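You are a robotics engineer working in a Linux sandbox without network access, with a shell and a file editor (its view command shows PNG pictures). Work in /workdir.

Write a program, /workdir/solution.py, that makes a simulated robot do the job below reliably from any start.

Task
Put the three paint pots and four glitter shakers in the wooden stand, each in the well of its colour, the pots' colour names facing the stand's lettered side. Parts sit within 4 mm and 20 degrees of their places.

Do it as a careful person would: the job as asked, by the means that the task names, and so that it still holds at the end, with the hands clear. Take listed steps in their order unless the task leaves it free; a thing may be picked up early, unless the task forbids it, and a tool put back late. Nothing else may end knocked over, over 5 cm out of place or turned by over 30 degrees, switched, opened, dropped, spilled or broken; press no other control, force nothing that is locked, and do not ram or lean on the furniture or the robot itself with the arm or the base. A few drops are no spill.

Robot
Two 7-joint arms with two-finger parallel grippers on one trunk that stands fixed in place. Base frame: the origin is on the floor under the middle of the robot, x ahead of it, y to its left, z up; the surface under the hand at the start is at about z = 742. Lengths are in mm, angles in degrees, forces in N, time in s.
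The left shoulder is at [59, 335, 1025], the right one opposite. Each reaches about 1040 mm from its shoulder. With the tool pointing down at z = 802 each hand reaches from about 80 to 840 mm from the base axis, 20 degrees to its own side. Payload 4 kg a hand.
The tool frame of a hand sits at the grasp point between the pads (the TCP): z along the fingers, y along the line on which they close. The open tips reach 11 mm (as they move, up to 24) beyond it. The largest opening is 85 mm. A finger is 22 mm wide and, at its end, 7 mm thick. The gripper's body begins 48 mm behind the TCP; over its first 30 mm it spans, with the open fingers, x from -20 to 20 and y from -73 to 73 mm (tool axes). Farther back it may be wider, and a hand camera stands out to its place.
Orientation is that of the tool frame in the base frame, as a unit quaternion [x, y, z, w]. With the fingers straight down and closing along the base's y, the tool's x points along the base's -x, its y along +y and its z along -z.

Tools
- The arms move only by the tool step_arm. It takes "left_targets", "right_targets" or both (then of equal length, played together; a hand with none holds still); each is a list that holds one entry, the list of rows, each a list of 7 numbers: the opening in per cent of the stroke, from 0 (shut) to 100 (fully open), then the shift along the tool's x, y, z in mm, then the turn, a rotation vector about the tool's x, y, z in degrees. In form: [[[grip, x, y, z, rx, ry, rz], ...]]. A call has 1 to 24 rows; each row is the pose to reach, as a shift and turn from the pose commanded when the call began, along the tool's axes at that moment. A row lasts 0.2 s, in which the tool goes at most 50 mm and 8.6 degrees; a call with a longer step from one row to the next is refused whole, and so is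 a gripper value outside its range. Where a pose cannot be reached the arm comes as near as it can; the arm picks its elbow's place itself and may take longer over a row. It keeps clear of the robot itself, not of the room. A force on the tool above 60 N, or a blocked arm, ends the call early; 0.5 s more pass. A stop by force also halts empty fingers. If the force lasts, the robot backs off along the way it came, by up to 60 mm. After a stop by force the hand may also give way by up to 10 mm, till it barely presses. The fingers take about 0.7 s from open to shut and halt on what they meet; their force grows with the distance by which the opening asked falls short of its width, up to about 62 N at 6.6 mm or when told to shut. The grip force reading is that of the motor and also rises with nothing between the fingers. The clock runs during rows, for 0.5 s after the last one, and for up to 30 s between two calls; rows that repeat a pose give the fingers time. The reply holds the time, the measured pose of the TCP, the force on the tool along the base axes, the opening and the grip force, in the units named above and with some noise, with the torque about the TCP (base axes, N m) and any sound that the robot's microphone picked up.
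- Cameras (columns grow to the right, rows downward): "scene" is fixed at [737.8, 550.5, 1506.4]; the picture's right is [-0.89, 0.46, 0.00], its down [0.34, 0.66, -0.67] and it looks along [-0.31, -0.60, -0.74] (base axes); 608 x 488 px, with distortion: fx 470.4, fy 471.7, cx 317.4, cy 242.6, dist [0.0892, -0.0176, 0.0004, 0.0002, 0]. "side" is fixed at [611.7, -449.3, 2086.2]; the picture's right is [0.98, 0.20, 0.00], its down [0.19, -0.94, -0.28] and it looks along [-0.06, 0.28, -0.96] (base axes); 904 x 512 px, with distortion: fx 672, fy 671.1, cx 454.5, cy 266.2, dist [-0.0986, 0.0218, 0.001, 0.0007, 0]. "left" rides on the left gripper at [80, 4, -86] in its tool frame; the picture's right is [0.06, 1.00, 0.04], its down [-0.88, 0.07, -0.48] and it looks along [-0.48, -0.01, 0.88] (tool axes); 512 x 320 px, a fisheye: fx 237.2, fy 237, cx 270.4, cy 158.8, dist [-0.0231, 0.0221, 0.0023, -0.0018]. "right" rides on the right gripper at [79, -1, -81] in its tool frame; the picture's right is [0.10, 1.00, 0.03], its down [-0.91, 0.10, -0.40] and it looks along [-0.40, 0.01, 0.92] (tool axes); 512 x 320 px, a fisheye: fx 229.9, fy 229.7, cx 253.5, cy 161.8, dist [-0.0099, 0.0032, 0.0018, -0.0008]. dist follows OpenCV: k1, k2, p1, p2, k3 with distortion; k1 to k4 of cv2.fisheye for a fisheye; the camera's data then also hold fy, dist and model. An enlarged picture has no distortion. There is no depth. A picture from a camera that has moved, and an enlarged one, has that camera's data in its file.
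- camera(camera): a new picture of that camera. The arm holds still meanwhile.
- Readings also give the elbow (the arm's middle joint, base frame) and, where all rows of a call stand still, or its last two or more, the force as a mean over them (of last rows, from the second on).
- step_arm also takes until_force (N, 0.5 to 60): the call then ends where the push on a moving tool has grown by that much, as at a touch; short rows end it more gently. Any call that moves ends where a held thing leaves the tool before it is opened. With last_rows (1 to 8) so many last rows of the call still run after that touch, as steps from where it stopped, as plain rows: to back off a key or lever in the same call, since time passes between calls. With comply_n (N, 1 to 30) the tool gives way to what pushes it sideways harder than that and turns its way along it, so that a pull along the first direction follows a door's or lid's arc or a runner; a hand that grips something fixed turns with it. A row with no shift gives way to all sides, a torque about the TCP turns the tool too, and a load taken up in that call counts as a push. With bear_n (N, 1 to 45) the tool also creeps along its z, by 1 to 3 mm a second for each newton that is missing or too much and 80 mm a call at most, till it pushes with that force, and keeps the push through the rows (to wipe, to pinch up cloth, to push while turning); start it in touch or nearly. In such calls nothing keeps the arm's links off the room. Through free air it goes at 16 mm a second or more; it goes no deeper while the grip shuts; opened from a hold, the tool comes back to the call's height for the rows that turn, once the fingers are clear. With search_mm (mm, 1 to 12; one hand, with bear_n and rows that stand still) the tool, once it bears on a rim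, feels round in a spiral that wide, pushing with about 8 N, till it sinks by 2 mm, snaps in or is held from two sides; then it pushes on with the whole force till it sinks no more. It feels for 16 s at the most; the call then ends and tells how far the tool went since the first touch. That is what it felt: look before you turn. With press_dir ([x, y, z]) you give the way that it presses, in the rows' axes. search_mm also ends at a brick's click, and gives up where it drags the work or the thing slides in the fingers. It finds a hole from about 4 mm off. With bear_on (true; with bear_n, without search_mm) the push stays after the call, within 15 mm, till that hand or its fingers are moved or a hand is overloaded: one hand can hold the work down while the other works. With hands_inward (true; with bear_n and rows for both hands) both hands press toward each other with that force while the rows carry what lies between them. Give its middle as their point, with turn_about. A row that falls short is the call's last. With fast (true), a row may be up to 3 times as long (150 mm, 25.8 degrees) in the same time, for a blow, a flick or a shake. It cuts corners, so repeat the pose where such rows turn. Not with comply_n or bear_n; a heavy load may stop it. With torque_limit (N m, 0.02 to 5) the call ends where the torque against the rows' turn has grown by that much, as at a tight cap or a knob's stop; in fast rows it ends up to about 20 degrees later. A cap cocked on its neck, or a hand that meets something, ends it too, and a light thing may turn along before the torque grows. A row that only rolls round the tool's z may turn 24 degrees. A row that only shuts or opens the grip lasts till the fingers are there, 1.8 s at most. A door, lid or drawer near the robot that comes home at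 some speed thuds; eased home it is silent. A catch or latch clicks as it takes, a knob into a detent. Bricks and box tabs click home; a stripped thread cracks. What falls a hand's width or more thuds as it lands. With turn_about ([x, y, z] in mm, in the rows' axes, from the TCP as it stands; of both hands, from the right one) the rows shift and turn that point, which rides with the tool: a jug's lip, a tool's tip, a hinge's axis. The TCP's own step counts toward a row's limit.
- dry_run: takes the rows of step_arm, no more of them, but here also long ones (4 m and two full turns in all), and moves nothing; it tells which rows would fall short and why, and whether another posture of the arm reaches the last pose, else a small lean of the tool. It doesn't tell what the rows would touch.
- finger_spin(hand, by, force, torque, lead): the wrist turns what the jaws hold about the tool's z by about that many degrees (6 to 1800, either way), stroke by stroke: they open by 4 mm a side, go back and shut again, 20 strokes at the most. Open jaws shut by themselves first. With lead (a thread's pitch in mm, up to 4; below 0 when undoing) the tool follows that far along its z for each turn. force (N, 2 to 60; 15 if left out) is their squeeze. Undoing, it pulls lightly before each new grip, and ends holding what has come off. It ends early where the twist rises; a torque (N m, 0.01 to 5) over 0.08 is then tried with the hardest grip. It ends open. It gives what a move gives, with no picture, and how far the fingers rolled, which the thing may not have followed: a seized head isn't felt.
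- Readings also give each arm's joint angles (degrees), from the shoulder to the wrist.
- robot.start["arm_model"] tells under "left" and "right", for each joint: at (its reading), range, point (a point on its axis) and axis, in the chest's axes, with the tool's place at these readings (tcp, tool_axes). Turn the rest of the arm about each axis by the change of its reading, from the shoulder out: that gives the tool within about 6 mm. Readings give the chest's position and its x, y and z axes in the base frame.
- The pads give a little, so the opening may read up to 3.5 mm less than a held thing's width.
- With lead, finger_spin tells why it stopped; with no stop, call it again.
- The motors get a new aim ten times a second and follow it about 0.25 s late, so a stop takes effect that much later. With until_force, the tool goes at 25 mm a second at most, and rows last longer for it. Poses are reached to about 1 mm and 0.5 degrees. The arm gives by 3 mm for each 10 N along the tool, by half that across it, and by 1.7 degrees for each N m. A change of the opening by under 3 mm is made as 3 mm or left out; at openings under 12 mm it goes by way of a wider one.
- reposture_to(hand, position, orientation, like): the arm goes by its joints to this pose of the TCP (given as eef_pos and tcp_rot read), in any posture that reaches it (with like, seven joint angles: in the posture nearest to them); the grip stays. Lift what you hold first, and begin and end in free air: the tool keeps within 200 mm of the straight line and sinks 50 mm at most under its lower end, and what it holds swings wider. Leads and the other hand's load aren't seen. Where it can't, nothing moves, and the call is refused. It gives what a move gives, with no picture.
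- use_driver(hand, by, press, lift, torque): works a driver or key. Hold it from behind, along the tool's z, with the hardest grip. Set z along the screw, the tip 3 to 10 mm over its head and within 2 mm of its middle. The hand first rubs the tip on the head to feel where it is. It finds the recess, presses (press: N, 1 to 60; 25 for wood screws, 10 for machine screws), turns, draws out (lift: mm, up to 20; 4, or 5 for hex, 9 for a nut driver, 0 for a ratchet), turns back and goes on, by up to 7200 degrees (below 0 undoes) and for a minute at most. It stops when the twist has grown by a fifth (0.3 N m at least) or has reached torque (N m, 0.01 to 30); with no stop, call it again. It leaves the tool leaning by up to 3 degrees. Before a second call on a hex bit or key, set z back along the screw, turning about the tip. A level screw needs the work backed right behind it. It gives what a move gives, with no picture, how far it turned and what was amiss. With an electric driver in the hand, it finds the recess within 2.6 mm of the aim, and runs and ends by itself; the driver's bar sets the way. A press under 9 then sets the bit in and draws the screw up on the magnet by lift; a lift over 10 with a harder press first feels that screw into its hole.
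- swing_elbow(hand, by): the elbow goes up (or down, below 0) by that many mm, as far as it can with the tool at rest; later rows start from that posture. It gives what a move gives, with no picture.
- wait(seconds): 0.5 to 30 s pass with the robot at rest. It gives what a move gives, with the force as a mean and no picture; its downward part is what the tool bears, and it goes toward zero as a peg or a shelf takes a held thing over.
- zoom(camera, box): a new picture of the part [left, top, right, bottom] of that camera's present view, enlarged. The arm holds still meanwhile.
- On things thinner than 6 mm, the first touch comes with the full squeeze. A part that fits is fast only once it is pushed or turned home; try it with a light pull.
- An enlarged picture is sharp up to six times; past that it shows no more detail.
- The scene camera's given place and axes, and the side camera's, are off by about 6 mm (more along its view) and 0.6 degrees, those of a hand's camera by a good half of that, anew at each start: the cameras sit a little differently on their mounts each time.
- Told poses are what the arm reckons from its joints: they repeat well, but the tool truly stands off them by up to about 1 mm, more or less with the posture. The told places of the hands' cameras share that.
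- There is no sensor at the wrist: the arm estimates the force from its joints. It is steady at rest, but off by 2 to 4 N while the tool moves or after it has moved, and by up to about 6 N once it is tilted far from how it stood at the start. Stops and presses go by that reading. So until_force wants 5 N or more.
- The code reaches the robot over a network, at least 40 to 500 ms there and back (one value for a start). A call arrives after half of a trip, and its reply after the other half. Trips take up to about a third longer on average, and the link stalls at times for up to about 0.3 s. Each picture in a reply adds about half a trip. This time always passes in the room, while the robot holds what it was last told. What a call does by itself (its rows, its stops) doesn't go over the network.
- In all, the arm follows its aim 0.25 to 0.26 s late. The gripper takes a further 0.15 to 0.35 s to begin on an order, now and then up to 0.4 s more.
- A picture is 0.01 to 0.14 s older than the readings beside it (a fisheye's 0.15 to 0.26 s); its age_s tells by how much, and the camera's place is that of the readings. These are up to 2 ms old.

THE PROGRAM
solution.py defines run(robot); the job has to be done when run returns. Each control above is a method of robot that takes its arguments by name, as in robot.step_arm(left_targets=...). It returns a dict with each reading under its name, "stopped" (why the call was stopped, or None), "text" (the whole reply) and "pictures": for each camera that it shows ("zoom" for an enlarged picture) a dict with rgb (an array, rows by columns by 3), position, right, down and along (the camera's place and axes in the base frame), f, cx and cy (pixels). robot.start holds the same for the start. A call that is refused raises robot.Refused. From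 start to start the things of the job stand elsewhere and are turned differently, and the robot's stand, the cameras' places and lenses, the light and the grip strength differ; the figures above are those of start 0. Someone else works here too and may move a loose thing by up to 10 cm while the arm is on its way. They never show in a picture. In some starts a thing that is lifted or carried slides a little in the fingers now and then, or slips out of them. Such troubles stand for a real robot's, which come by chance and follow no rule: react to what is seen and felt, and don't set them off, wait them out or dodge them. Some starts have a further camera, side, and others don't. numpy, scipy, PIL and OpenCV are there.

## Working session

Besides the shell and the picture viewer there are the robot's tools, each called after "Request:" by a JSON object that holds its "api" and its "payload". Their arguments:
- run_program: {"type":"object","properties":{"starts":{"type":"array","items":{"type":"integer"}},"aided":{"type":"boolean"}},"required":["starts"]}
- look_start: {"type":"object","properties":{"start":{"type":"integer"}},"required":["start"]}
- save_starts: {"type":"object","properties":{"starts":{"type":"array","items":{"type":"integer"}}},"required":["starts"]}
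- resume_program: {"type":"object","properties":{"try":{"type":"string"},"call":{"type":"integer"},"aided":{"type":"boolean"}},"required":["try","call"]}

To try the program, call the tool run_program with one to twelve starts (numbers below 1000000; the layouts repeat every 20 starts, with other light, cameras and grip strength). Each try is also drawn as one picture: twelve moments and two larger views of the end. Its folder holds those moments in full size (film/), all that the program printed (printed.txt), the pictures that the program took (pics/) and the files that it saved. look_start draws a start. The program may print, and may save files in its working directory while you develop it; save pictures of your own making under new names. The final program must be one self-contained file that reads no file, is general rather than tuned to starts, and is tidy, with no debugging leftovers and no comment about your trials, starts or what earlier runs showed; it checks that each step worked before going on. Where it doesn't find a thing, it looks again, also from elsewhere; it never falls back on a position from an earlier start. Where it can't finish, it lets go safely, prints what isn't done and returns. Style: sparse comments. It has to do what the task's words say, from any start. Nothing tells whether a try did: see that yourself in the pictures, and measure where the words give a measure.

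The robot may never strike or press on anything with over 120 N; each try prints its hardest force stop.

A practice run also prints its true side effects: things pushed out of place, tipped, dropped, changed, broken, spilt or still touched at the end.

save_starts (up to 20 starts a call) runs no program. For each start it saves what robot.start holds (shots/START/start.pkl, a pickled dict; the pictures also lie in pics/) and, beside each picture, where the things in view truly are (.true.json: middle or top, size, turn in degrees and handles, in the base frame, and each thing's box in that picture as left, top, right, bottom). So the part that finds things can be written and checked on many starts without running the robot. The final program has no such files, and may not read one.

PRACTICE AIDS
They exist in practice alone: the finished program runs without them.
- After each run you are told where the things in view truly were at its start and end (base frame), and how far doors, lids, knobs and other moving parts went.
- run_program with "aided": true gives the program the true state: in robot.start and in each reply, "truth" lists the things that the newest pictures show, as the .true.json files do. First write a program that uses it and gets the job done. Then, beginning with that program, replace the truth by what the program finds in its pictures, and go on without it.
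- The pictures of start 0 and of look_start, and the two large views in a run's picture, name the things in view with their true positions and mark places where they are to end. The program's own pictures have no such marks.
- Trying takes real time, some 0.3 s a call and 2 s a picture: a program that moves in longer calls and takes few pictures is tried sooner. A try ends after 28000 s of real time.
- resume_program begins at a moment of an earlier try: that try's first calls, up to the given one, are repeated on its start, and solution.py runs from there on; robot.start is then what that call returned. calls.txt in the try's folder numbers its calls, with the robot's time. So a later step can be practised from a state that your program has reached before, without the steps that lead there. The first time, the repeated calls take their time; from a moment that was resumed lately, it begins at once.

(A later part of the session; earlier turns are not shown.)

Request:
{"api": "run_program", "payload": {"starts": [103,112,113,114,115,116,117,118,119], "aided": true}}

```text
start 103: the program ran to its end; ended at 469 s after 238 calls; force stops 0; side effects: none; picture: runs/010_start103/film.png
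truly, at the start (base frame, mm): paint stand middle [564.0, -121.0, 769.0], turned -87.0 degrees; pot of red paint middle [354.0, -307.0, 769.0], turned -107.0 degrees; pot of white paint middle [371.0, -437.0, 769.0], turned -167.0 degrees; pot of purple paint middle [619.0, 363.0, 769.0], turned 11.0 degrees; gold glitter shaker middle [494.0, -307.0, 783.0], turned -42.0 degrees; teal glitter shaker middle [548.0, -489.0, 783.0], turned 53.0 degrees; pink glitter shaker middle [571.0, 218.0, 783.0], turned 53.0 degrees; black glitter shaker middle [718.0, 235.0, 783.0], turned -167.0 degrees; bottle cap middle [538.0, -410.0, 861.0], turned -38.0 degrees; wooden stirring stick middle [548.0, 94.0, 819.0], turned 22.0 degrees; bottle cap middle [622.0, -353.0, 861.0], turned -69.0 degrees; pot lid middle [371.0, -437.0, 791.0], turned -167.0 degrees; bottle of yellow paint middle [538.0, -410.0, 805.0], turned -38.0 degrees; brush jar middle [562.0, 88.0, 802.0], turned 14.0 degrees; pot lid middle [354.0, -307.0, 791.0], turned -107.0 degrees; bottle cap middle [650.0, -282.0, 861.0], turned -142.0 degrees
truly, at the end (base frame, mm): paint stand middle [565.0, -121.0, 769.0], turned -87.0 degrees; pot of red paint middle [532.0, -49.0, 777.0], turned -86.0 degrees; pot of white paint middle [537.0, -123.0, 777.0], turned -86.0 degrees; pot of purple paint middle [541.0, -197.0, 777.0], turned -85.0 degrees; gold glitter shaker middle [595.0, -35.0, 809.0], turned -42.0 degrees; teal glitter shaker middle [597.0, -92.0, 809.0], turned 52.0 degrees; pink glitter shaker middle [601.0, -147.0, 809.0], turned 98.0 degrees; black glitter shaker middle [605.0, -204.0, 809.0], turned -173.0 degrees; bottle cap middle [538.0, -410.0, 861.0], turned -38.0 degrees;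 bottle of yellow paint middle [538.0, -410.0, 805.0], turned -38.0 degrees; bottle cap middle [622.0, -353.0, 861.0], turned -69.0 degrees; turntable plate middle [600.0, -613.0, 793.0], turned to -0.0 degrees (shut 0.0, open 360.0); bottle cap middle [697.0, -383.0, 861.0], turned -70.0 degrees; bottle of orange paint middle [622.0, -353.0, 805.0], turned -69.0 degrees; bottle cap middle [650.0, -282.0, 861.0], turned -142.0 degrees; painting turntable middle [600.0, -613.0, 765.0], turned -54.0 degrees
truly, parts that move: turntable plate turns from 0 (shut) to 360 (open) degrees: -0 at the start, -0 to -0 on the way, -0 at the end

start 112: the program ran to its end; ended at 948 s after 633 calls; force stops 0; side effects: none; picture: runs/010_start112/film.png
truly, at the start (base frame, mm): paint stand middle [609.0, -122.0, 719.0], turned -86.0 degrees; pot of red paint middle [436.0, -384.0, 719.0], turned -170.0 degrees; pot of white paint middle [467.0, -117.0, 719.0], turned -6.0 degrees; pot of purple paint middle [691.0, 156.0, 719.0], turned 117.0 degrees; pink glitter shaker middle [611.0, 250.0, 732.0], turned 52.0 degrees; gold glitter shaker middle [439.0, -60.0, 732.0], turned -95.0 degrees; teal glitter shaker middle [464.0, -203.0, 732.0], turned -32.0 degrees; black glitter shaker middle [576.0, 151.0, 732.0], turned -147.0 degrees; bottle cap middle [575.0, -416.0, 805.0], turned -73.0 degrees; bottle cap middle [588.0, -345.0, 805.0], turned -84.0 degrees; bottle cap middle [692.0, -365.0, 805.0], turned -120.0 degrees; bottle cap middle [657.0, -272.0, 805.0], turned -99.0 degrees; bottle of yellow paint middle [575.0, -416.0, 753.0], turned -73.0 degrees; bottle of orange paint middle [588.0, -345.0, 753.0], turned -84.0 degrees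; pot lid middle [436.0, -384.0, 740.0], turned -170.0 degrees; bottle of blue paint middle [692.0, -365.0, 753.0], turned -120.0 degrees
truly, at the end (base frame, mm): paint stand middle [609.0, -122.0, 719.0], turned -86.0 degrees; pot of red paint middle [579.0, -54.0, 727.0], turned -88.0 degrees; pot of white paint middle [467.0, -117.0, 719.0], turned -6.0 degrees; pot of purple paint middle [587.0, -193.0, 727.0], turned -84.0 degrees; pink glitter shaker middle [637.0, -42.0, 756.0], turned 103.0 degrees; gold glitter shaker middle [639.0, -94.0, 756.0], turned -29.0 degrees; teal glitter shaker middle [642.0, -146.0, 756.0], turned 50.0 degrees; black glitter shaker middle [645.0, -198.0, 756.0], turned 153.0 degrees; bottle cap middle [575.0, -416.0, 805.0], turned -73.0 degrees; bottle cap middle [588.0, -345.0, 805.0], turned -84.0 degrees; mixing beaker middle [411.0, -543.0, 742.0], turned -154.0 degrees; bottle of yellow paint middle [575.0, -416.0, 753.0], turned -73.0 degrees; bottle cap middle [692.0, -365.0, 805.0], turned -120.0 degrees; bottle of orange paint middle [588.0, -345.0, 753.0], turned -84.0 degrees; bottle cap middle [657.0, -272.0, 805.0], turned -99.0 degrees; turntable plate middle [681.0, -573.0, 740.0], turned to 0.0 degrees (shut 0.0, open 360.0)
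truly, parts that move: turntable plate turns from 0 (shut) to 360 (open) degrees: 0 at the start, 0 to 0 on the way, 0 at the end
Looking again: the stand was not found
Looking again: the stand was not found
Looking again: the stand was not found
Looking again: the stand was not found
Looking again: the stand was not found
Not done: the pot for well 2 from the left of its row.

start 113: the program ran to its end; ended at 472 s after 219 calls; force stops 0; side effects: none; picture: runs/010_start113/film.png
truly, at the start (base frame, mm): paint stand middle [469.0, -27.0, 764.0], turned -78.0 degrees; pot of red paint middle [532.0, 240.0, 764.0], turned 57.0 degrees; pot of white paint middle [373.0, -299.0, 764.0], turned 26.0 degrees; pot of purple paint middle [413.0, -407.0, 764.0], turned -99.0 degrees; gold glitter shaker middle [646.0, 278.0, 778.0], turned 178.0 degrees; pink glitter shaker middle [406.0, -509.0, 778.0], turned -169.0 degrees; teal glitter shaker middle [539.0, 430.0, 778.0], turned -101.0 degrees; black glitter shaker middle [404.0, -191.0, 778.0], turned 77.0 degrees; bottle cap middle [558.0, -183.0, 856.0], turned -127.0 degrees; bottle cap middle [464.0, -272.0, 856.0], turned -59.0 degrees; pot lid middle [532.0, 240.0, 786.0], turned 57.0 degrees; bottle cap middle [569.0, -298.0, 856.0], turned -127.0 degrees; wooden stirring stick middle [550.0, 153.0, 814.0], turned 4.0 degrees; bottle of green paint middle [558.0, -183.0, 800.0], turned -127.0 degrees; bottle of orange paint middle [464.0, -272.0, 800.0], turned -59.0 degrees; bottle cap middle [497.0, -373.0, 856.0], turned -51.0 degrees
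truly, at the end (base frame, mm): paint stand middle [470.0, -27.0, 764.0], turned -78.0 degrees; pot of red paint middle [427.0, 41.0, 772.0], turned -78.0 degrees; pot of white paint middle [443.0, -32.0, 772.0], turned -80.0 degrees; pot of purple paint middle [458.0, -106.0, 772.0], turned -82.0 degrees; gold glitter shaker middle [487.0, 63.0, 804.0], turned 177.0 degrees; pink glitter shaker middle [498.0, 7.0, 804.0], turned -169.0 degrees; teal glitter shaker middle [509.0, -48.0, 804.0], turned -101.0 degrees; black glitter shaker middle [522.0, -102.0, 804.0], turned 77.0 degrees; bottle cap middle [497.0, -373.0, 856.0], turned -51.0 degrees; turntable plate middle [547.0, -488.0, 784.0], turned to -0.0 degrees (shut 0.0, open 360.0); bottle of yellow paint middle [497.0, -373.0, 800.0], turned -51.0 degrees; bottle cap middle [569.0, -298.0, 856.0], turned -127.0 degrees; bottle cap middle [464.0, -272.0, 856.0], turned -59.0 degrees; painting turntable middle [547.0, -488.0, 758.0], turned 24.0 degrees; used-up paint tub middle [516.0, -611.0, 754.0], turned 57.0 degrees; bottle of blue paint middle [569.0, -298.0, 800.0], turned -127.0 degrees
truly, parts that move: turntable plate turns from 0 (shut) to 360 (open) degrees: -0 at the start, -0 to -0 on the way, -0 at the end

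start 114: the program ran to its end; ended at 531 s after 319 calls; force stops 0; side effects: none; picture: runs/010_start114/film.png
truly, at the start (base frame, mm): paint stand middle [545.0, -84.0, 755.0], turned -80.0 degrees; pot of red paint middle [683.0, 278.0, 755.0], turned 15.0 degrees; pot of white paint middle [550.0, 417.0, 755.0], turned 87.0 degrees; pot of purple paint middle [419.0, -194.0, 755.0], turned -171.0 degrees; gold glitter shaker middle [522.0, 220.0, 769.0], turned 152.0 degrees; pink glitter shaker middle [445.0, -366.0, 769.0], turned 104.0 degrees; teal glitter shaker middle [453.0, -485.0, 769.0], turned 140.0 degrees; black glitter shaker middle [376.0, -252.0, 769.0], turned 138.0 degrees; bottle cap middle [558.0, -305.0, 847.0], turned -71.0 degrees; bottle cap middle [632.0, -230.0, 847.0], turned -60.0 degrees; pot lid middle [419.0, -194.0, 778.0], turned -171.0 degrees; bottle cap middle [538.0, -397.0, 847.0], turned -134.0 degrees; bottle of orange paint middle [558.0, -305.0, 792.0], turned -71.0 degrees; bottle of green paint middle [632.0, -230.0, 792.0], turned -60.0 degrees; bottle cap middle [645.0, -416.0, 847.0], turned -84.0 degrees; bottle of yellow paint middle [538.0, -397.0, 792.0], turned -134.0 degrees
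truly, at the end (base frame, mm): paint stand middle [545.0, -84.0, 755.0], turned -80.0 degrees; pot of red paint middle [504.0, -15.0, 763.0], turned -81.0 degrees; pot of white paint middle [519.0, -89.0, 763.0], turned -78.0 degrees; pot of purple paint middle [531.0, -161.0, 763.0], turned -81.0 degrees; gold glitter shaker middle [564.0, 6.0, 795.0], turned -160.0 degrees; pink glitter shaker middle [575.0, -51.0, 795.0], turned 85.0 degrees; teal glitter shaker middle [585.0, -105.0, 795.0], turned 140.0 degrees; black glitter shaker middle [594.0, -160.0, 795.0], turned 138.0 degrees; bottle cap middle [538.0, -397.0, 847.0], turned -134.0 degrees; bottle cap middle [645.0, -416.0, 847.0], turned -84.0 degrees; bottle cap middle [558.0, -305.0, 847.0], turned -71.0 degrees; bottle of yellow paint middle [538.0, -397.0, 792.0], turned -134.0 degrees; turntable plate middle [635.0, -571.0, 777.0], turned to 0.0 degrees (shut 0.0, open 360.0); bottle of blue paint middle [645.0, -416.0, 792.0], turned -84.0 degrees; bottle of orange paint middle [558.0, -305.0, 792.0], turned -71.0 degrees; painting turntable middle [635.0, -571.0, 750.0], turned 46.0 degrees
truly, parts that move: turntable plate turns from 0 (shut) to 360 (open) degrees: 0 at the start, 0 to 0 on the way, 0 at the end

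start 115: the program ran to its end; ended at 1274 s after 614 calls; force stops 0; side effects: none; picture: runs/010_start115/film.png
truly, at the start (base frame, mm): paint stand middle [646.0, -76.0, 768.0], turned -95.0 degrees; pot of red paint middle [695.0, 273.0, 768.0], turned -175.0 degrees; pot of white paint middle [797.0, 267.0, 768.0], turned 39.0 degrees; pot of purple paint middle [692.0, 396.0, 768.0], turned 47.0 degrees; gold glitter shaker middle [553.0, -303.0, 782.0], turned 21.0 degrees; teal glitter shaker middle [512.0, 11.0, 782.0], turned -98.0 degrees; pink glitter shaker middle [519.0, -401.0, 782.0], turned -46.0 degrees; black glitter shaker middle [617.0, -297.0, 782.0], turned -88.0 degrees; wooden stirring stick middle [683.0, 112.0, 815.0], turned 11.0 degrees; brush jar middle [695.0, 104.0, 799.0], turned 3.0 degrees; pot lid middle [695.0, 273.0, 791.0], turned -175.0 degrees; bottle cap middle [677.0, -313.0, 860.0], turned -88.0 degrees; bottle cap middle [661.0, -236.0, 860.0], turned -120.0 degrees; bottle cap middle [674.0, -422.0, 860.0], turned -113.0 degrees; pot lid middle [692.0, 396.0, 791.0], turned 47.0 degrees; pot lid middle [797.0, 267.0, 791.0], turned 39.0 degrees
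truly, at the end (base frame, mm): paint stand middle [646.0, -76.0, 768.0], turned -95.0 degrees; pot of red paint middle [624.0, 1.0, 776.0], turned -97.0 degrees; pot of white paint middle [618.0, -75.0, 776.0], turned -97.0 degrees; pot of purple paint middle [613.0, -149.0, 776.0], turned -97.0 degrees; gold glitter shaker middle [689.0, 4.0, 808.0], turned 42.0 degrees; teal glitter shaker middle [684.0, -52.0, 808.0], turned -99.0 degrees; pink glitter shaker middle [678.0, -108.0, 808.0], turned -46.0 degrees; black glitter shaker middle [674.0, -164.0, 808.0], turned -28.0 degrees; bottle cap middle [674.0, -422.0, 860.0], turned -113.0 degrees; bottle cap middle [677.0, -313.0, 860.0], turned -88.0 degrees; bottle of yellow paint middle [674.0, -422.0, 805.0], turned -113.0 degrees; bottle cap middle [757.0, -412.0, 860.0], turned -31.0 degrees; turntable plate middle [706.0, -546.0, 791.0], turned to -0.0 degrees (shut 0.0, open 360.0); bottle cap middle [661.0, -236.0, 860.0], turned -120.0 degrees; bottle of orange paint middle [677.0, -313.0, 805.0], turned -88.0 degrees; painting turntable middle [706.0, -546.0, 763.0], turned -44.0 degrees
truly, parts that move: turntable plate turns from 0 (shut) to 360 (open) degrees: -0 at the start, -0 to -0 on the way, -0 at the end
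Looking again: an arm fell short of its pose
Looking again: an arm fell short of its pose
Looking again: an arm fell short of its pose
Looking again: an arm fell short of its pose
Looking again: an arm fell short of its pose

start 116: the program ran to its end; ended at 467 s after 232 calls; force stops 0; side effects: none; picture: runs/010_start116/film.png
truly, at the start (base frame, mm): paint stand middle [559.0, -68.0, 771.0], turned -81.0 degrees; pot of red paint middle [513.0, -473.0, 771.0], turned 65.0 degrees; pot of white paint middle [679.0, 352.0, 771.0], turned -13.0 degrees; pot of purple paint middle [739.0, 252.0, 771.0], turned -7.0 degrees; teal glitter shaker middle [509.0, -225.0, 786.0], turned -129.0 degrees; pink glitter shaker middle [433.0, -330.0, 786.0], turned -100.0 degrees; gold glitter shaker middle [620.0, 250.0, 786.0], turned 14.0 degrees; black glitter shaker middle [400.0, -125.0, 786.0], turned -63.0 degrees; wooden stirring stick middle [627.0, 176.0, 817.0], turned -18.0 degrees; bottle cap middle [566.0, -292.0, 861.0], turned -96.0 degrees; brush jar middle [634.0, 163.0, 800.0], turned -27.0 degrees; bottle cap middle [663.0, -219.0, 861.0], turned -63.0 degrees; bottle cap middle [555.0, -366.0, 861.0], turned -74.0 degrees; pot lid middle [679.0, 352.0, 795.0], turned -13.0 degrees; bottle of orange paint middle [566.0, -292.0, 806.0], turned -96.0 degrees; pot lid middle [739.0, 252.0, 795.0], turned -7.0 degrees
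truly, at the end (base frame, mm): paint stand middle [559.0, -68.0, 771.0], turned -81.0 degrees; pot of red paint middle [521.0, 1.0, 780.0], turned -82.0 degrees; pot of white paint middle [532.0, -72.0, 780.0], turned -79.0 degrees; pot of purple paint middle [544.0, -145.0, 780.0], turned -82.0 degrees; teal glitter shaker middle [581.0, 19.0, 814.0], turned -48.0 degrees; pink glitter shaker middle [589.0, -35.0, 814.0], turned -99.0 degrees; gold glitter shaker middle [598.0, -90.0, 814.0], turned 15.0 degrees; black glitter shaker middle [606.0, -144.0, 814.0], turned -66.0 degrees; bottle cap middle [555.0, -366.0, 861.0], turned -74.0 degrees; turntable plate middle [585.0, -559.0, 794.0], turned to -0.0 degrees (shut 0.0, open 360.0); mixing beaker middle [347.0, -545.0, 794.0], turned -97.0 degrees; bottle cap middle [566.0, -292.0, 861.0], turned -96.0 degrees; bottle cap middle [673.0, -390.0, 861.0], turned -65.0 degrees; bottle of yellow paint middle [555.0, -366.0, 806.0], turned -74.0 degrees; painting turntable middle [585.0, -559.0, 765.0], turned -18.0 degrees; bottle of orange paint middle [566.0, -292.0, 806.0], turned -96.0 degrees
truly, parts that move: turntable plate turns from 0 (shut) to 360 (open) degrees: -0 at the start, -0 to -0 on the way, -0 at the end

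start 117: the program ran to its end; ended at 431 s after 224 calls; force stops 0; side effects: none; picture: runs/010_start117/film.png
truly, at the start (base frame, mm): paint stand middle [518.0, -110.0, 756.0], turned -87.0 degrees; pot of red paint middle [557.0, 186.0, 756.0], turned -69.0 degrees; pot of white paint middle [676.0, 186.0, 756.0], turned -9.0 degrees; pot of purple paint middle [612.0, 328.0, 756.0], turned 59.0 degrees; teal glitter shaker middle [330.0, -347.0, 770.0], turned 95.0 degrees; pink glitter shaker middle [369.0, -183.0, 770.0], turned -94.0 degrees; gold glitter shaker middle [443.0, -274.0, 770.0], turned 90.0 degrees; black glitter shaker middle [349.0, -233.0, 770.0], turned 16.0 degrees; bottle cap middle [513.0, -443.0, 848.0], turned -136.0 degrees; bottle cap middle [474.0, -360.0, 848.0], turned -101.0 degrees; bottle cap middle [564.0, -355.0, 848.0], turned -48.0 degrees; bottle cap middle [569.0, -274.0, 848.0], turned -142.0 degrees; bottle of yellow paint middle [513.0, -443.0, 792.0], turned -136.0 degrees; bottle of orange paint middle [474.0, -360.0, 792.0], turned -101.0 degrees; bottle of blue paint middle [564.0, -355.0, 792.0], turned -48.0 degrees; bottle of green paint middle [569.0, -274.0, 792.0], turned -142.0 degrees
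truly, at the end (base frame, mm): paint stand middle [518.0, -110.0, 756.0], turned -87.0 degrees; pot of red paint middle [487.0, -37.0, 764.0], turned -87.0 degrees; pot of white paint middle [491.0, -112.0, 764.0], turned -87.0 degrees; pot of purple paint middle [496.0, -186.0, 764.0], turned -91.0 degrees; teal glitter shaker middle [548.0, -23.0, 796.0], turned 38.0 degrees; pink glitter shaker middle [552.0, -79.0, 796.0], turned -70.0 degrees; gold glitter shaker middle [555.0, -135.0, 796.0], turned 90.0 degrees; black glitter shaker middle [558.0, -192.0, 796.0], turned 16.0 degrees; bottle cap middle [513.0, -443.0, 848.0], turned -136.0 degrees; bottle cap middle [474.0, -360.0, 848.0], turned -101.0 degrees; bottle cap middle [564.0, -355.0, 848.0], turned -48.0 degrees; bottle of yellow paint middle [513.0, -443.0, 792.0], turned -136.0 degrees; bottle of orange paint middle [474.0, -360.0, 792.0], turned -101.0 degrees; bottle cap middle [569.0, -274.0, 848.0], turned -142.0 degrees; bottle of blue paint middle [564.0, -355.0, 792.0], turned -48.0 degrees; turntable plate middle [553.0, -644.0, 780.0], turned to -0.0 degrees (shut 0.0, open 360.0)
truly, parts that move: turntable plate turns from 0 (shut) to 360 (open) degrees: -0 at the start, -0 to -0 on the way, -0 at the end

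start 118: the program ran to its end; ended at 588 s after 306 calls; force stops 0; side effects: none; picture: runs/010_start118/film.png
truly, at the start (base frame, mm): paint stand middle [600.0, 6.0, 764.0], turned -105.0 degrees; pot of red paint middle [588.0, 280.0, 764.0], turned -129.0 degrees; pot of white paint middle [607.0, 441.0, 764.0], turned -78.0 degrees; pot of purple paint middle [712.0, 338.0, 764.0], turned 12.0 degrees; teal glitter shaker middle [490.0, -295.0, 777.0], turned 87.0 degrees; gold glitter shaker middle [545.0, -125.0, 777.0], turned 106.0 degrees; pink glitter shaker middle [470.0, -233.0, 777.0], turned -122.0 degrees; black glitter shaker middle [467.0, -27.0, 777.0], turned -47.0 degrees; bottle cap middle [614.0, -239.0, 856.0], turned -54.0 degrees; bottle cap middle [643.0, -175.0, 856.0], turned -103.0 degrees; wooden stirring stick middle [669.0, 208.0, 816.0], turned 15.0 degrees; bottle cap middle [686.0, -235.0, 856.0], turned -60.0 degrees; pot lid middle [588.0, 280.0, 785.0], turned -129.0 degrees; bottle of orange paint middle [614.0, -239.0, 801.0], turned -54.0 degrees; bottle cap middle [661.0, -334.0, 856.0], turned -59.0 degrees; bottle of green paint middle [643.0, -175.0, 801.0], turned -103.0 degrees
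truly, at the end (base frame, mm): paint stand middle [600.0, 6.0, 764.0], turned -105.0 degrees; pot of red paint middle [594.0, 81.0, 771.0], turned -108.0 degrees; pot of white paint middle [575.0, 13.0, 771.0], turned -105.0 degrees; pot of purple paint middle [555.0, -56.0, 771.0], turned -108.0 degrees; teal glitter shaker middle [652.0, 74.0, 802.0], turned -180.0 degrees; gold glitter shaker middle [639.0, 24.0, 802.0], turned 112.0 degrees; pink glitter shaker middle [625.0, -28.0, 802.0], turned -161.0 degrees; black glitter shaker middle [611.0, -79.0, 802.0], turned -46.0 degrees; bottle cap middle [661.0, -334.0, 856.0], turned -59.0 degrees; bottle cap middle [614.0, -239.0, 856.0], turned -54.0 degrees; bottle of yellow paint middle [661.0, -334.0, 801.0], turned -59.0 degrees; turntable plate middle [717.0, -499.0, 783.0], turned to -0.0 degrees (shut 0.0, open 360.0); used-up paint tub middle [670.0, -601.0, 755.0], turned 24.0 degrees; bottle cap middle [686.0, -235.0, 856.0], turned -60.0 degrees; painting turntable middle [717.0, -499.0, 758.0], turned -16.0 degrees; bottle of orange paint middle [614.0, -239.0, 801.0], turned -54.0 degrees
truly, parts that move: turntable plate turns from 0 (shut) to 360 (open) degrees: -0 at the start, -0 to -0 on the way, -0 at the end

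start 119: the program ran to its end; ended at 1093 s after 675 calls; force stops 0; side effects: none; picture: runs/010_start119/film.png
truly, at the start (base frame, mm): paint stand middle [579.0, -123.0, 763.0], turned -82.0 degrees; pot of red paint middle [399.0, -458.0, 763.0], turned -65.0 degrees; pot of white paint middle [756.0, 178.0, 763.0], turned 92.0 degrees; pot of purple paint middle [637.0, 362.0, 763.0], turned 117.0 degrees; gold glitter shaker middle [484.0, -285.0, 777.0], turned -58.0 degrees; pink glitter shaker middle [591.0, 251.0, 777.0], turned 56.0 degrees; teal glitter shaker middle [434.0, -97.0, 777.0], turned 118.0 degrees; black glitter shaker middle [434.0, -348.0, 777.0], turned -61.0 degrees; bottle cap middle [541.0, -386.0, 855.0], turned -80.0 degrees; bottle cap middle [566.0, -321.0, 855.0], turned -123.0 degrees; bottle of yellow paint middle [541.0, -386.0, 800.0], turned -80.0 degrees; bottle cap middle [633.0, -275.0, 855.0], turned -126.0 degrees; bottle cap middle [665.0, -355.0, 855.0], turned -79.0 degrees; bottle of orange paint middle [566.0, -321.0, 800.0], turned -123.0 degrees; pot lid middle [399.0, -458.0, 786.0], turned -65.0 degrees; bottle of green paint middle [633.0, -275.0, 800.0], turned -126.0 degrees
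truly, at the end (base frame, mm): paint stand middle [579.0, -123.0, 763.0], turned -82.0 degrees; pot of red paint middle [540.0, -53.0, 771.0], turned -75.0 degrees; pot of white paint middle [551.0, -128.0, 771.0], turned -84.0 degrees; pot of purple paint middle [561.0, -201.0, 771.0], turned -84.0 degrees; gold glitter shaker middle [602.0, -36.0, 803.0], turned -88.0 degrees; pink glitter shaker middle [610.0, -91.0, 803.0], turned 55.0 degrees; teal glitter shaker middle [617.0, -147.0, 803.0], turned 119.0 degrees; black glitter shaker middle [625.0, -202.0, 803.0], turned -70.0 degrees; bottle cap middle [541.0, -386.0, 855.0], turned -80.0 degrees; mixing beaker middle [457.0, 440.0, 788.0], turned -96.0 degrees; bottle cap middle [566.0, -321.0, 855.0], turned -123.0 degrees; bottle of yellow paint middle [541.0, -386.0, 800.0], turned -80.0 degrees; bottle cap middle [665.0, -355.0, 855.0], turned -79.0 degrees; turntable plate middle [596.0, -599.0, 787.0], turned to -0.0 degrees (shut 0.0, open 360.0); bottle of orange paint middle [566.0, -321.0, 800.0], turned -123.0 degrees; bottle cap middle [633.0, -275.0, 855.0], turned -126.0 degrees
truly, parts that move: turntable plate turns from 0 (shut) to 360 (open) degrees: -0 at the start, -0 to -0 on the way, -0 at the end
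Looking again: an arm fell short of its pose
Looking again: the stand was not found
Looking again: the stand was not found
Looking again: the stand was not found
Looking again: the stand was not found
Looking again: the stand was not found
Not done: the pot for well 2 from the left of its row.
```

```bash
cd /workdir; ls; ls runs | tail -15; wc -l dev/src/*.py; cat dev/src/1_base.py dev/src/2_views.py dev/src/3_find.py
```

```text
dev
pics
runs
shots
solution.py
start0
008_start110
008_start121
008_start124
008_start127
009_start103
009_start111
010_start103
010_start112
010_start113
010_start114
010_start115
010_start116
010_start117
010_start118
010_start119
  124 dev/src/1_base.py
  146 dev/src/2_views.py
  108 dev/src/3_find.py
   90 dev/src/4_parts.py
   83 dev/src/5_scene.py
  120 dev/src/6_plan.py
  154 dev/src/7_arms.py
  259 dev/src/8_job.py
 1084 total
"""Puts three paint pots and four glitter shakers into the wells of their colours.

The hand cameras survey the table in stereo pairs, which gives a height map, the stand
and the parts. Each part is then moved with a grasp that is clear at both ends, and is
looked at before the grip, in the hand and in its well. Any surprise starts a new survey.
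Lengths are in mm and angles in degrees; a pose is (x, y, z, yaw, pitch).
"""
import itertools
from copy import copy
from dataclasses import dataclass, replace

import cv2
import numpy as np
from scipy import ndimage
from scipy.optimize import least_squares, linear_sum_assignment, minimize
from scipy.spatial import Delaunay
from scipy.spatial.transform import Rotation

HANDS = ('left', 'right')
SIDE = {'left': 1, 'right': -1}
LEVEL, UP = np.eye(3)[:2], np.eye(3)[2]
CELL, CORNER, GRID = 2., np.array([100., -720.]), (460, 720)
LOWEST, HIGHEST = 640., 1020.


@dataclass(frozen=True)
class Kind:
    """Nominal sizes of a part and its well; the stand's measured scale applies to all."""
    name: str
    radius: float
    height: float
    rim: float
    floor: float
    grips: tuple


POT = Kind('pot', radius=30, height=53, rim=34.8, floor=8, grips=(31, 21))
SHAKER = Kind('shaker', radius=16, height=78, rim=20.3, floor=26, grips=(34, 22))
WELLS = [(POT, x, -28) for x in (-75, 0, 75)] + [(SHAKER, x, 35) for x in (-84, -28, 28, 84)]
HALF_LENGTH = 114
TIERS = {POT: (-63, 7, 23.5), SHAKER: (7, 63, 50)}  # from y, to y, height


class Trouble(Exception):
    """Something is not as it was seen or planned."""


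def wells_for(kind):
    return [i for i, well in enumerate(WELLS) if well[0] is kind]


def wrap(angle):
    return (angle + 180) % 360 - 180


def length(v):
    return np.linalg.norm(v, axis=-1)


def unit(v):
    return v / length(v)[..., None]


def heading(angle):
    a = np.radians(angle)
    return np.stack([np.cos(a), np.sin(a), np.zeros_like(a)], -1)


def bearing(v):
    return np.degrees(np.arctan2(v[..., 1], v[..., 0]))


def spin(rotvec):
    return cv2.Rodrigues(np.radians(rotvec))[0]


def lattice(*axes):
    return np.stack(np.meshgrid(*axes, indexing='ij'), -1)


def cells(points):
    index = np.rint((points[..., :2] - CORNER) / CELL).astype(int)
    return index[..., 0].clip(0, GRID[0] - 1), index[..., 1].clip(0, GRID[1] - 1)


def maximise(score, x, steps):
    simplex = np.vstack([np.zeros(len(steps)), np.eye(len(steps))])
    best = minimize(lambda u: -score(x + u @ steps), simplex[0], method='Nelder-Mead',
                    options={'initial_simplex': simplex, 'xatol': .06, 'fatol': 1})
    return x + best.x @ steps, -best.fun


PLACES = lattice(np.arange(GRID[0]), np.arange(GRID[1])) * CELL + CORNER


# ---------------------------------------------------------------- the gripper's shape

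def tool_axes(yaw, pitch):
    return spin([0., 0., yaw]) @ spin([0., -pitch, 0.]) * [-1, 1, -1]


def tip_depth(opening):
    return np.sqrt(57.15 ** 2 - (opening / 2 - 4.9) ** 2) - 32.4


def finger_boxes(opening):
    t, h = tip_depth(opening), opening / 2
    links = ((11, h, h + 7, t - 38, t), (8, h, h + 13, t - 38, t - 7), (14, h, h + 21, t - 50, t - 36),
             (19, h, max(h + 31, 52), t - 75, t - 43), (20, 0, max(h + 32, 68), t - 110, t - 60))
    return [((-x, x), (s * y0, s * y1), (z0, z1)) for s in (-1, 1) for x, y0, y1, z0, z1 in links]


def hand_points(opening):
    body = [((-38, 38), (-42, 42), (-140, -80)), ((-55, -28), (-20, 20), (-115, -70)),
            ((38, 98), (-15, 15), (-120, -80)), ((30, 74), (-47, 47), (-170, -122))]
    points = []
    for box in finger_boxes(opening) + body:
        block = lattice(*[np.linspace(a, b, int(abs(b - a) / 7) + 2) for a, b in box])
        skin = np.ones(block.shape[:3], bool)
        skin[1:-1, :, :-1] = False
        points.append(block[skin])
    return np.vstack(points)


# ---------------------------------------------------------------- pictures and depth

class View:
    """An enlarged picture of a hand camera, with the fingers masked out."""

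    def __init__(self, picture, hand, tcp, axes, opening):
        self.hand, self.rgb = hand, picture['rgb']
        self.image = np.sqrt(self.rgb.astype(np.float32)) * 16
        self.f, self.centre = picture['f'], np.array([picture['cx'], picture['cy']])
        self.told = np.array(picture['position']), np.array([picture[k] for k in ('right', 'down', 'along')]).T
        self.position, self.axes = self.told
        self.free = np.ones(self.rgb.shape[:2], np.uint8)
        for box in finger_boxes(opening):
            self.hide(lattice(*box) @ axes.T + tcp)
        self.free = np.uint8(cv2.distanceTransform(self.free, cv2.DIST_L2, 3) > .04 * self.f)

    def hide(self, corners):
        cv2.fillConvexPoly(self.free, cv2.convexHull(self.project(corners.reshape(-1, 3)).astype(np.int32)), 0)

    def correct(self, error):
        self.position = self.told[0] + self.told[1] @ error[:3]
        self.axes = self.told[1] @ spin(error[3:])

    def project(self, points):
        local = (points - self.position) @ self.axes
        return local[..., :2] / np.maximum(local[..., 2:], 5) * self.f + self.centre

    def rays(self, pixels):
        return unit(np.c_[(pixels - self.centre) / self.f, np.ones(len(pixels))])

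    def sample(self, points):
        """Colours at these points, and which of them the picture shows."""
        shape = points.shape[:-1]
        pixels = self.project(points).astype(np.float32).reshape(shape[0], -1, 2)
        colours = cv2.remap(self.image, pixels, None, cv2.INTER_LINEAR, borderMode=cv2.BORDER_REPLICATE)
        seen = cv2.remap(self.free, pixels, None, cv2.INTER_NEAREST)
        return colours.reshape(*shape, 3), seen.reshape(shape) > 0


def views_of(views, point, count):
    showing = [v for v in views if v.sample(point[None])[1][0]]
    return sorted(showing, key=lambda v: length(v.position - point))[:count]


def median_colour(samples):
    colours = np.vstack([colour[seen] for colour, seen in samples] + [np.full((1, 3), 128)])
    return np.median(colours, axis=0)


def colour_gap(a, b):
    d = np.log(a + 20) - np.log(b + 20)
    return np.hypot(length(d - d.mean()), .5 * d.mean())


def calibrate(views):
    """Mounting errors of both cameras: those that make the rays to matched features meet."""
    sift = cv2.SIFT_create(900, contrastThreshold=.012, enable_precise_upscale=True)
    features = {}
    for i, view in enumerate(views):
        keys, codes = sift.detectAndCompute(cv2.cvtColor(view.rgb, cv2.COLOR_RGB2GRAY), view.free)
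        if len(keys) > 2:
            features[i] = view.rays(np.array([k.pt for k in keys])), np.sqrt(codes / codes.sum(1, keepdims=True))
    matches = []
    for i, j in itertools.combinations(features, 2):
        if 45 < length(views[i].position - views[j].position) < 450:
            for best, second in cv2.BFMatcher().knnMatch(features[i][1], features[j][1], k=2):
                if best.distance < .75 * second.distance:
                    matches.append((i, j, features[i][0][best.queryIdx], features[j][0][best.trainIdx]))
    first, other, first_ray, other_ray = map(np.array, zip(*matches))

    def misses(x):
        for view in views:
            view.correct(x[:6] if view.hand == 'left' else x[6:])
        places, axes = np.array([v.position for v in views]), np.array([v.axes for v in views])
        a, b = np.einsum('nij,nj->ni', axes[first], first_ray), np.einsum('nij,nj->ni', axes[other], other_ray)
        base, normal = places[other] - places[first], np.cross(a, b)
        far_a, far_b = ((np.cross(base, ray) * normal).sum(1) / length(normal) ** 2 for ray in (b, a))
        return (base * unit(normal)).sum(1) / np.hypot(far_a, far_b) * 1000, places[first, 2] + a[:, 2] * far_a

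    x, spread = np.zeros(12), np.tile([4, 4, 4, .4, .4, .4], 2)
    for gate in (25, 8, 4):
        miss, z = misses(x)
        keep = (abs(miss) < gate) & (z > -80) & (z < HIGHEST)
        x = least_squares(lambda u: np.r_[misses(u)[0][keep], u / spread], x,
                          loss='cauchy', f_scale=gate / 5, x_scale=spread).x
    return {'left': x[:6], 'right': x[6:]}


def stereo_points(a, b, focal=260, size=640, span=80):
    along = unit(b.position - a.position)
    across = unit(np.cross(-UP, along))
    steps = (np.arange(size) - size / 2) / focal
    rays = lattice(steps, steps, [1.])[:, :, 0] @ np.array([across, along, np.cross(along, across)])
    (left, in_left), (right, in_right) = (v.sample(v.position + rays * 300) for v in (a, b))
    right *= left[in_left & in_right].mean() / right[in_left & in_right].mean()
    pair = [np.pad((image * seen[..., None]).clip(0, 255).astype(np.uint8), ((0, 0), (span, 0), (0, 0)))
            for image, seen in ((left, in_left), (right, in_right))]
    matcher = cv2.StereoSGBM_create(0, span, 5, P1=300, P2=2400, disp12MaxDiff=1, preFilterCap=31, uniquenessRatio=12,
                                    speckleWindowSize=40, speckleRange=1, mode=cv2.STEREO_SGBM_MODE_HH)
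    shift = matcher.compute(*pair)[:, span:] / 16
    in_left, in_right = (cv2.erode(seen.astype(np.uint8), np.ones((7, 7))) > 0 for seen in (in_left, in_right))
    i, j = np.nonzero(in_left & (shift > 12))
    both = in_right[i, np.maximum(0, j - shift[i, j].astype(int))]
    i, j = i[both], j[both]
    return a.position + rays[i, j] * (length(b.position - a.position) * focal / shift[i, j])[:, None]


def height_map(pairs):
    """Height of the topmost surface in each cell on which two stereo pairs agree."""
    shape = (*GRID, int((HIGHEST - LOWEST) / 4))
    votes, clouds = np.zeros(shape, np.uint8), []
    for a, b in pairs:
        points = stereo_points(a, b)
        index = np.rint((points - [*CORNER, LOWEST]) / [CELL, CELL, 4]).astype(int)
        inside = ((index > 0) & (index < np.array(shape) - 1)).all(1)
        seen = np.zeros(shape, bool)
        for (i, j), k in itertools.product(((0, 0), (1, 0), (-1, 0), (0, 1), (0, -1)), (-1, 0, 1)):
            seen[tuple((index[inside] + [i, j, k]).T)] = True
        votes += seen
        clouds.append((points[inside], index[inside]))
    points = np.vstack([points[votes[tuple(index.T)] >= 2] for points, index in clouds])
    peak, total, count = np.zeros((3, *GRID))
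    np.maximum.at(peak, cells(points), points[:, 2])
    points = points[points[:, 2] > peak[cells(points)] - 12]
    np.add.at(total, cells(points), points[:, 2] - LOWEST)
    np.add.at(count, cells(points), 1)
    return cv2.medianBlur(np.float32(LOWEST + total / np.maximum(count, 1)), 3)


def edge_steps(view, points, normals, gap):
    """Colour steps across an outline, with hue weighing more than brightness."""
    colours, seen = view.sample(points[..., None, :] + normals[:, None] * gap * np.linspace(-.9, .9, 6)[:, None])
    steps = np.einsum('...kc,k->...c', colours, np.repeat([-1 / 3, 1 / 3], 3))
    return steps @ (2.5 * np.eye(3) - .6) * seen.all(-1)[..., None], seen.all(-1)


def edge_score(views, points, normals, gap, near_weight=1.):
    """Mean contrast, from 0 to 1, across an outline; leading axes of points are alternatives."""
    total = count = 0
    for view in views:
        steps, seen = edge_steps(view, points, normals, gap)
        weight = seen * np.where(((view.position - points) * normals).sum(-1) > 0, near_weight, 1)
        total, count = total + (weight * (1 - 30 / (length(steps) + 30))).sum(-1), count + weight.sum(-1)
    return total / np.maximum(count, 18)


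# ---------------------------------------------------------------- the stand

STAND_FITS = .37


@dataclass
class Stand:
    """The lettered side, with the low tier, lies toward the stand's own -y."""
    x: float
    y: float
    yaw: float
    scale: float
    top: float
    stretch: float

    def z(self, height):
        return self.top + (height - TIERS[SHAKER][2]) * self.stretch

    def world(self, local):
        local = np.asarray(local, float)
        points = local @ spin([0., 0., self.yaw]).T * self.scale + [self.x, self.y, 0]
        points[..., 2] = self.z(local[..., 2])
        return points

    def seat(self, well):
        """Where the middle of a part's top is when the part sits in this well."""
        kind, x, y = WELLS[well]
        return self.world([x, y, kind.floor + kind.height])

    def heights(self, places, margin=0):
        x, y = np.moveaxis((places - [self.x, self.y]) @ spin([0., 0., self.yaw])[:2, :2] / self.scale, -1, 0)
        heights = np.zeros(x.shape)
        for y0, y1, height in TIERS.values():
            heights[(abs(x) < HALF_LENGTH + margin) & (y > y0 - margin) & (y < y1 + margin)] = self.z(height)
        return heights


def stand_outline():
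    points, normals = [], []
    for kind, x, y in WELLS:
        ring = heading(np.linspace(0, 360, int(kind.rim), endpoint=False))
        points.append(ring * kind.rim + [x, y, TIERS[kind][2]])
        normals.append(ring)
    for y0, y1, z in TIERS.values():
        for x in (-HALF_LENGTH, HALF_LENGTH):
            points.append(np.linspace([x, y0 + 5, z], [x, y1 - 5, z], 10))
            normals.append(heading(np.zeros(10)))
    for y, z in (TIERS[POT][::2], TIERS[SHAKER][::2], TIERS[SHAKER][1:]):
        points.append(np.linspace([5 - HALF_LENGTH, y, z], [HALF_LENGTH - 5, y, z], 20))
        normals.append(heading(np.full(20, 90.)))
    return np.vstack(points), np.vstack(normals)


def fit_stand(views, stand, gaps, free=range(6), stiffness=0.):
    points, normals = stand_outline()
    units, start = np.array([1, 1, .6, .012, 1.5, .05]), np.array(list(vars(stand).values()))

    def merit(x, gap):
        fit = edge_score(views, Stand(*x).world(points), normals @ spin([0., 0., x[2]]).T, gap)
        return fit - stiffness * length((x - start) / units)

    x, score = start, 0
    for gap in gaps:
        x, score = maximise(lambda u: merit(u, gap), x, np.diag(units)[list(free)] * gap / 2)
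    return Stand(*x), score


def guess_stand(heights):
    """Best match of the two tiers with the height map."""
    coarse = heights[::2, ::2]
    offsets = lattice(*[np.arange(-38, 39) * 2 * CELL] * 2)
    levels = np.arange(LOWEST + 70, HIGHEST - 140, 5)
    best = (-1, None)
    for yaw in range(0, 360, 8):
        x, y = np.moveaxis(offsets @ spin([0., 0., yaw])[:2, :2], -1, 0)
        solid = np.all([np.hypot(x - u, y - v) > kind.rim - 5 for kind, u, v in WELLS], 0) & (abs(x) < HALF_LENGTH)
        low, high = (solid & (y > y0) & (y < y1) for y0, y1, _ in TIERS.values())
        around = ndimage.binary_dilation(high, iterations=7) & ~ndimage.binary_dilation(high, iterations=3)
        for top in levels:
            tiers = [np.float32(abs(coarse - z) < 5) for z in (top, top - TIERS[SHAKER][2] + TIERS[POT][2])]
            if tiers[0].sum() < .6 * high.sum():
                continue
            match = (cv2.filter2D(tiers[0], -1, high / high.sum() - around / around.sum())
                     + cv2.filter2D(tiers[1], -1, low / low.sum()))
            if match.max() > best[0]:
                place = PLACES[::2, ::2][np.unravel_index(match.argmax(), match.shape)]
                best = match.max(), Stand(*place, yaw, 1, top, 1)
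    return best[1]


def find_stand(views, heights, last):
    if last:
        stand, score = fit_stand(views_of(views, last.world([0, 0, 40]), 10), last, (4, 1.5), range(3))
        if score > STAND_FITS:
            return stand
    guess = guess_stand(heights)
    stand, score = fit_stand(views_of(views, guess.world([0, 0, 40]), 10), guess, (6, 3, 1.5))
    if score < STAND_FITS:
        raise Trouble('the stand was not found')
    return stand


def well_colour(views, stand, well):
    kind, x, y = WELLS[well]
    rim = stand.world(heading(np.arange(0, 360, 10.)) * (kind.rim - 1.8) + [x, y, TIERS[kind][2]])
    return median_colour(v.sample(rim) for v in views_of(views, rim.mean(0), 4))
```

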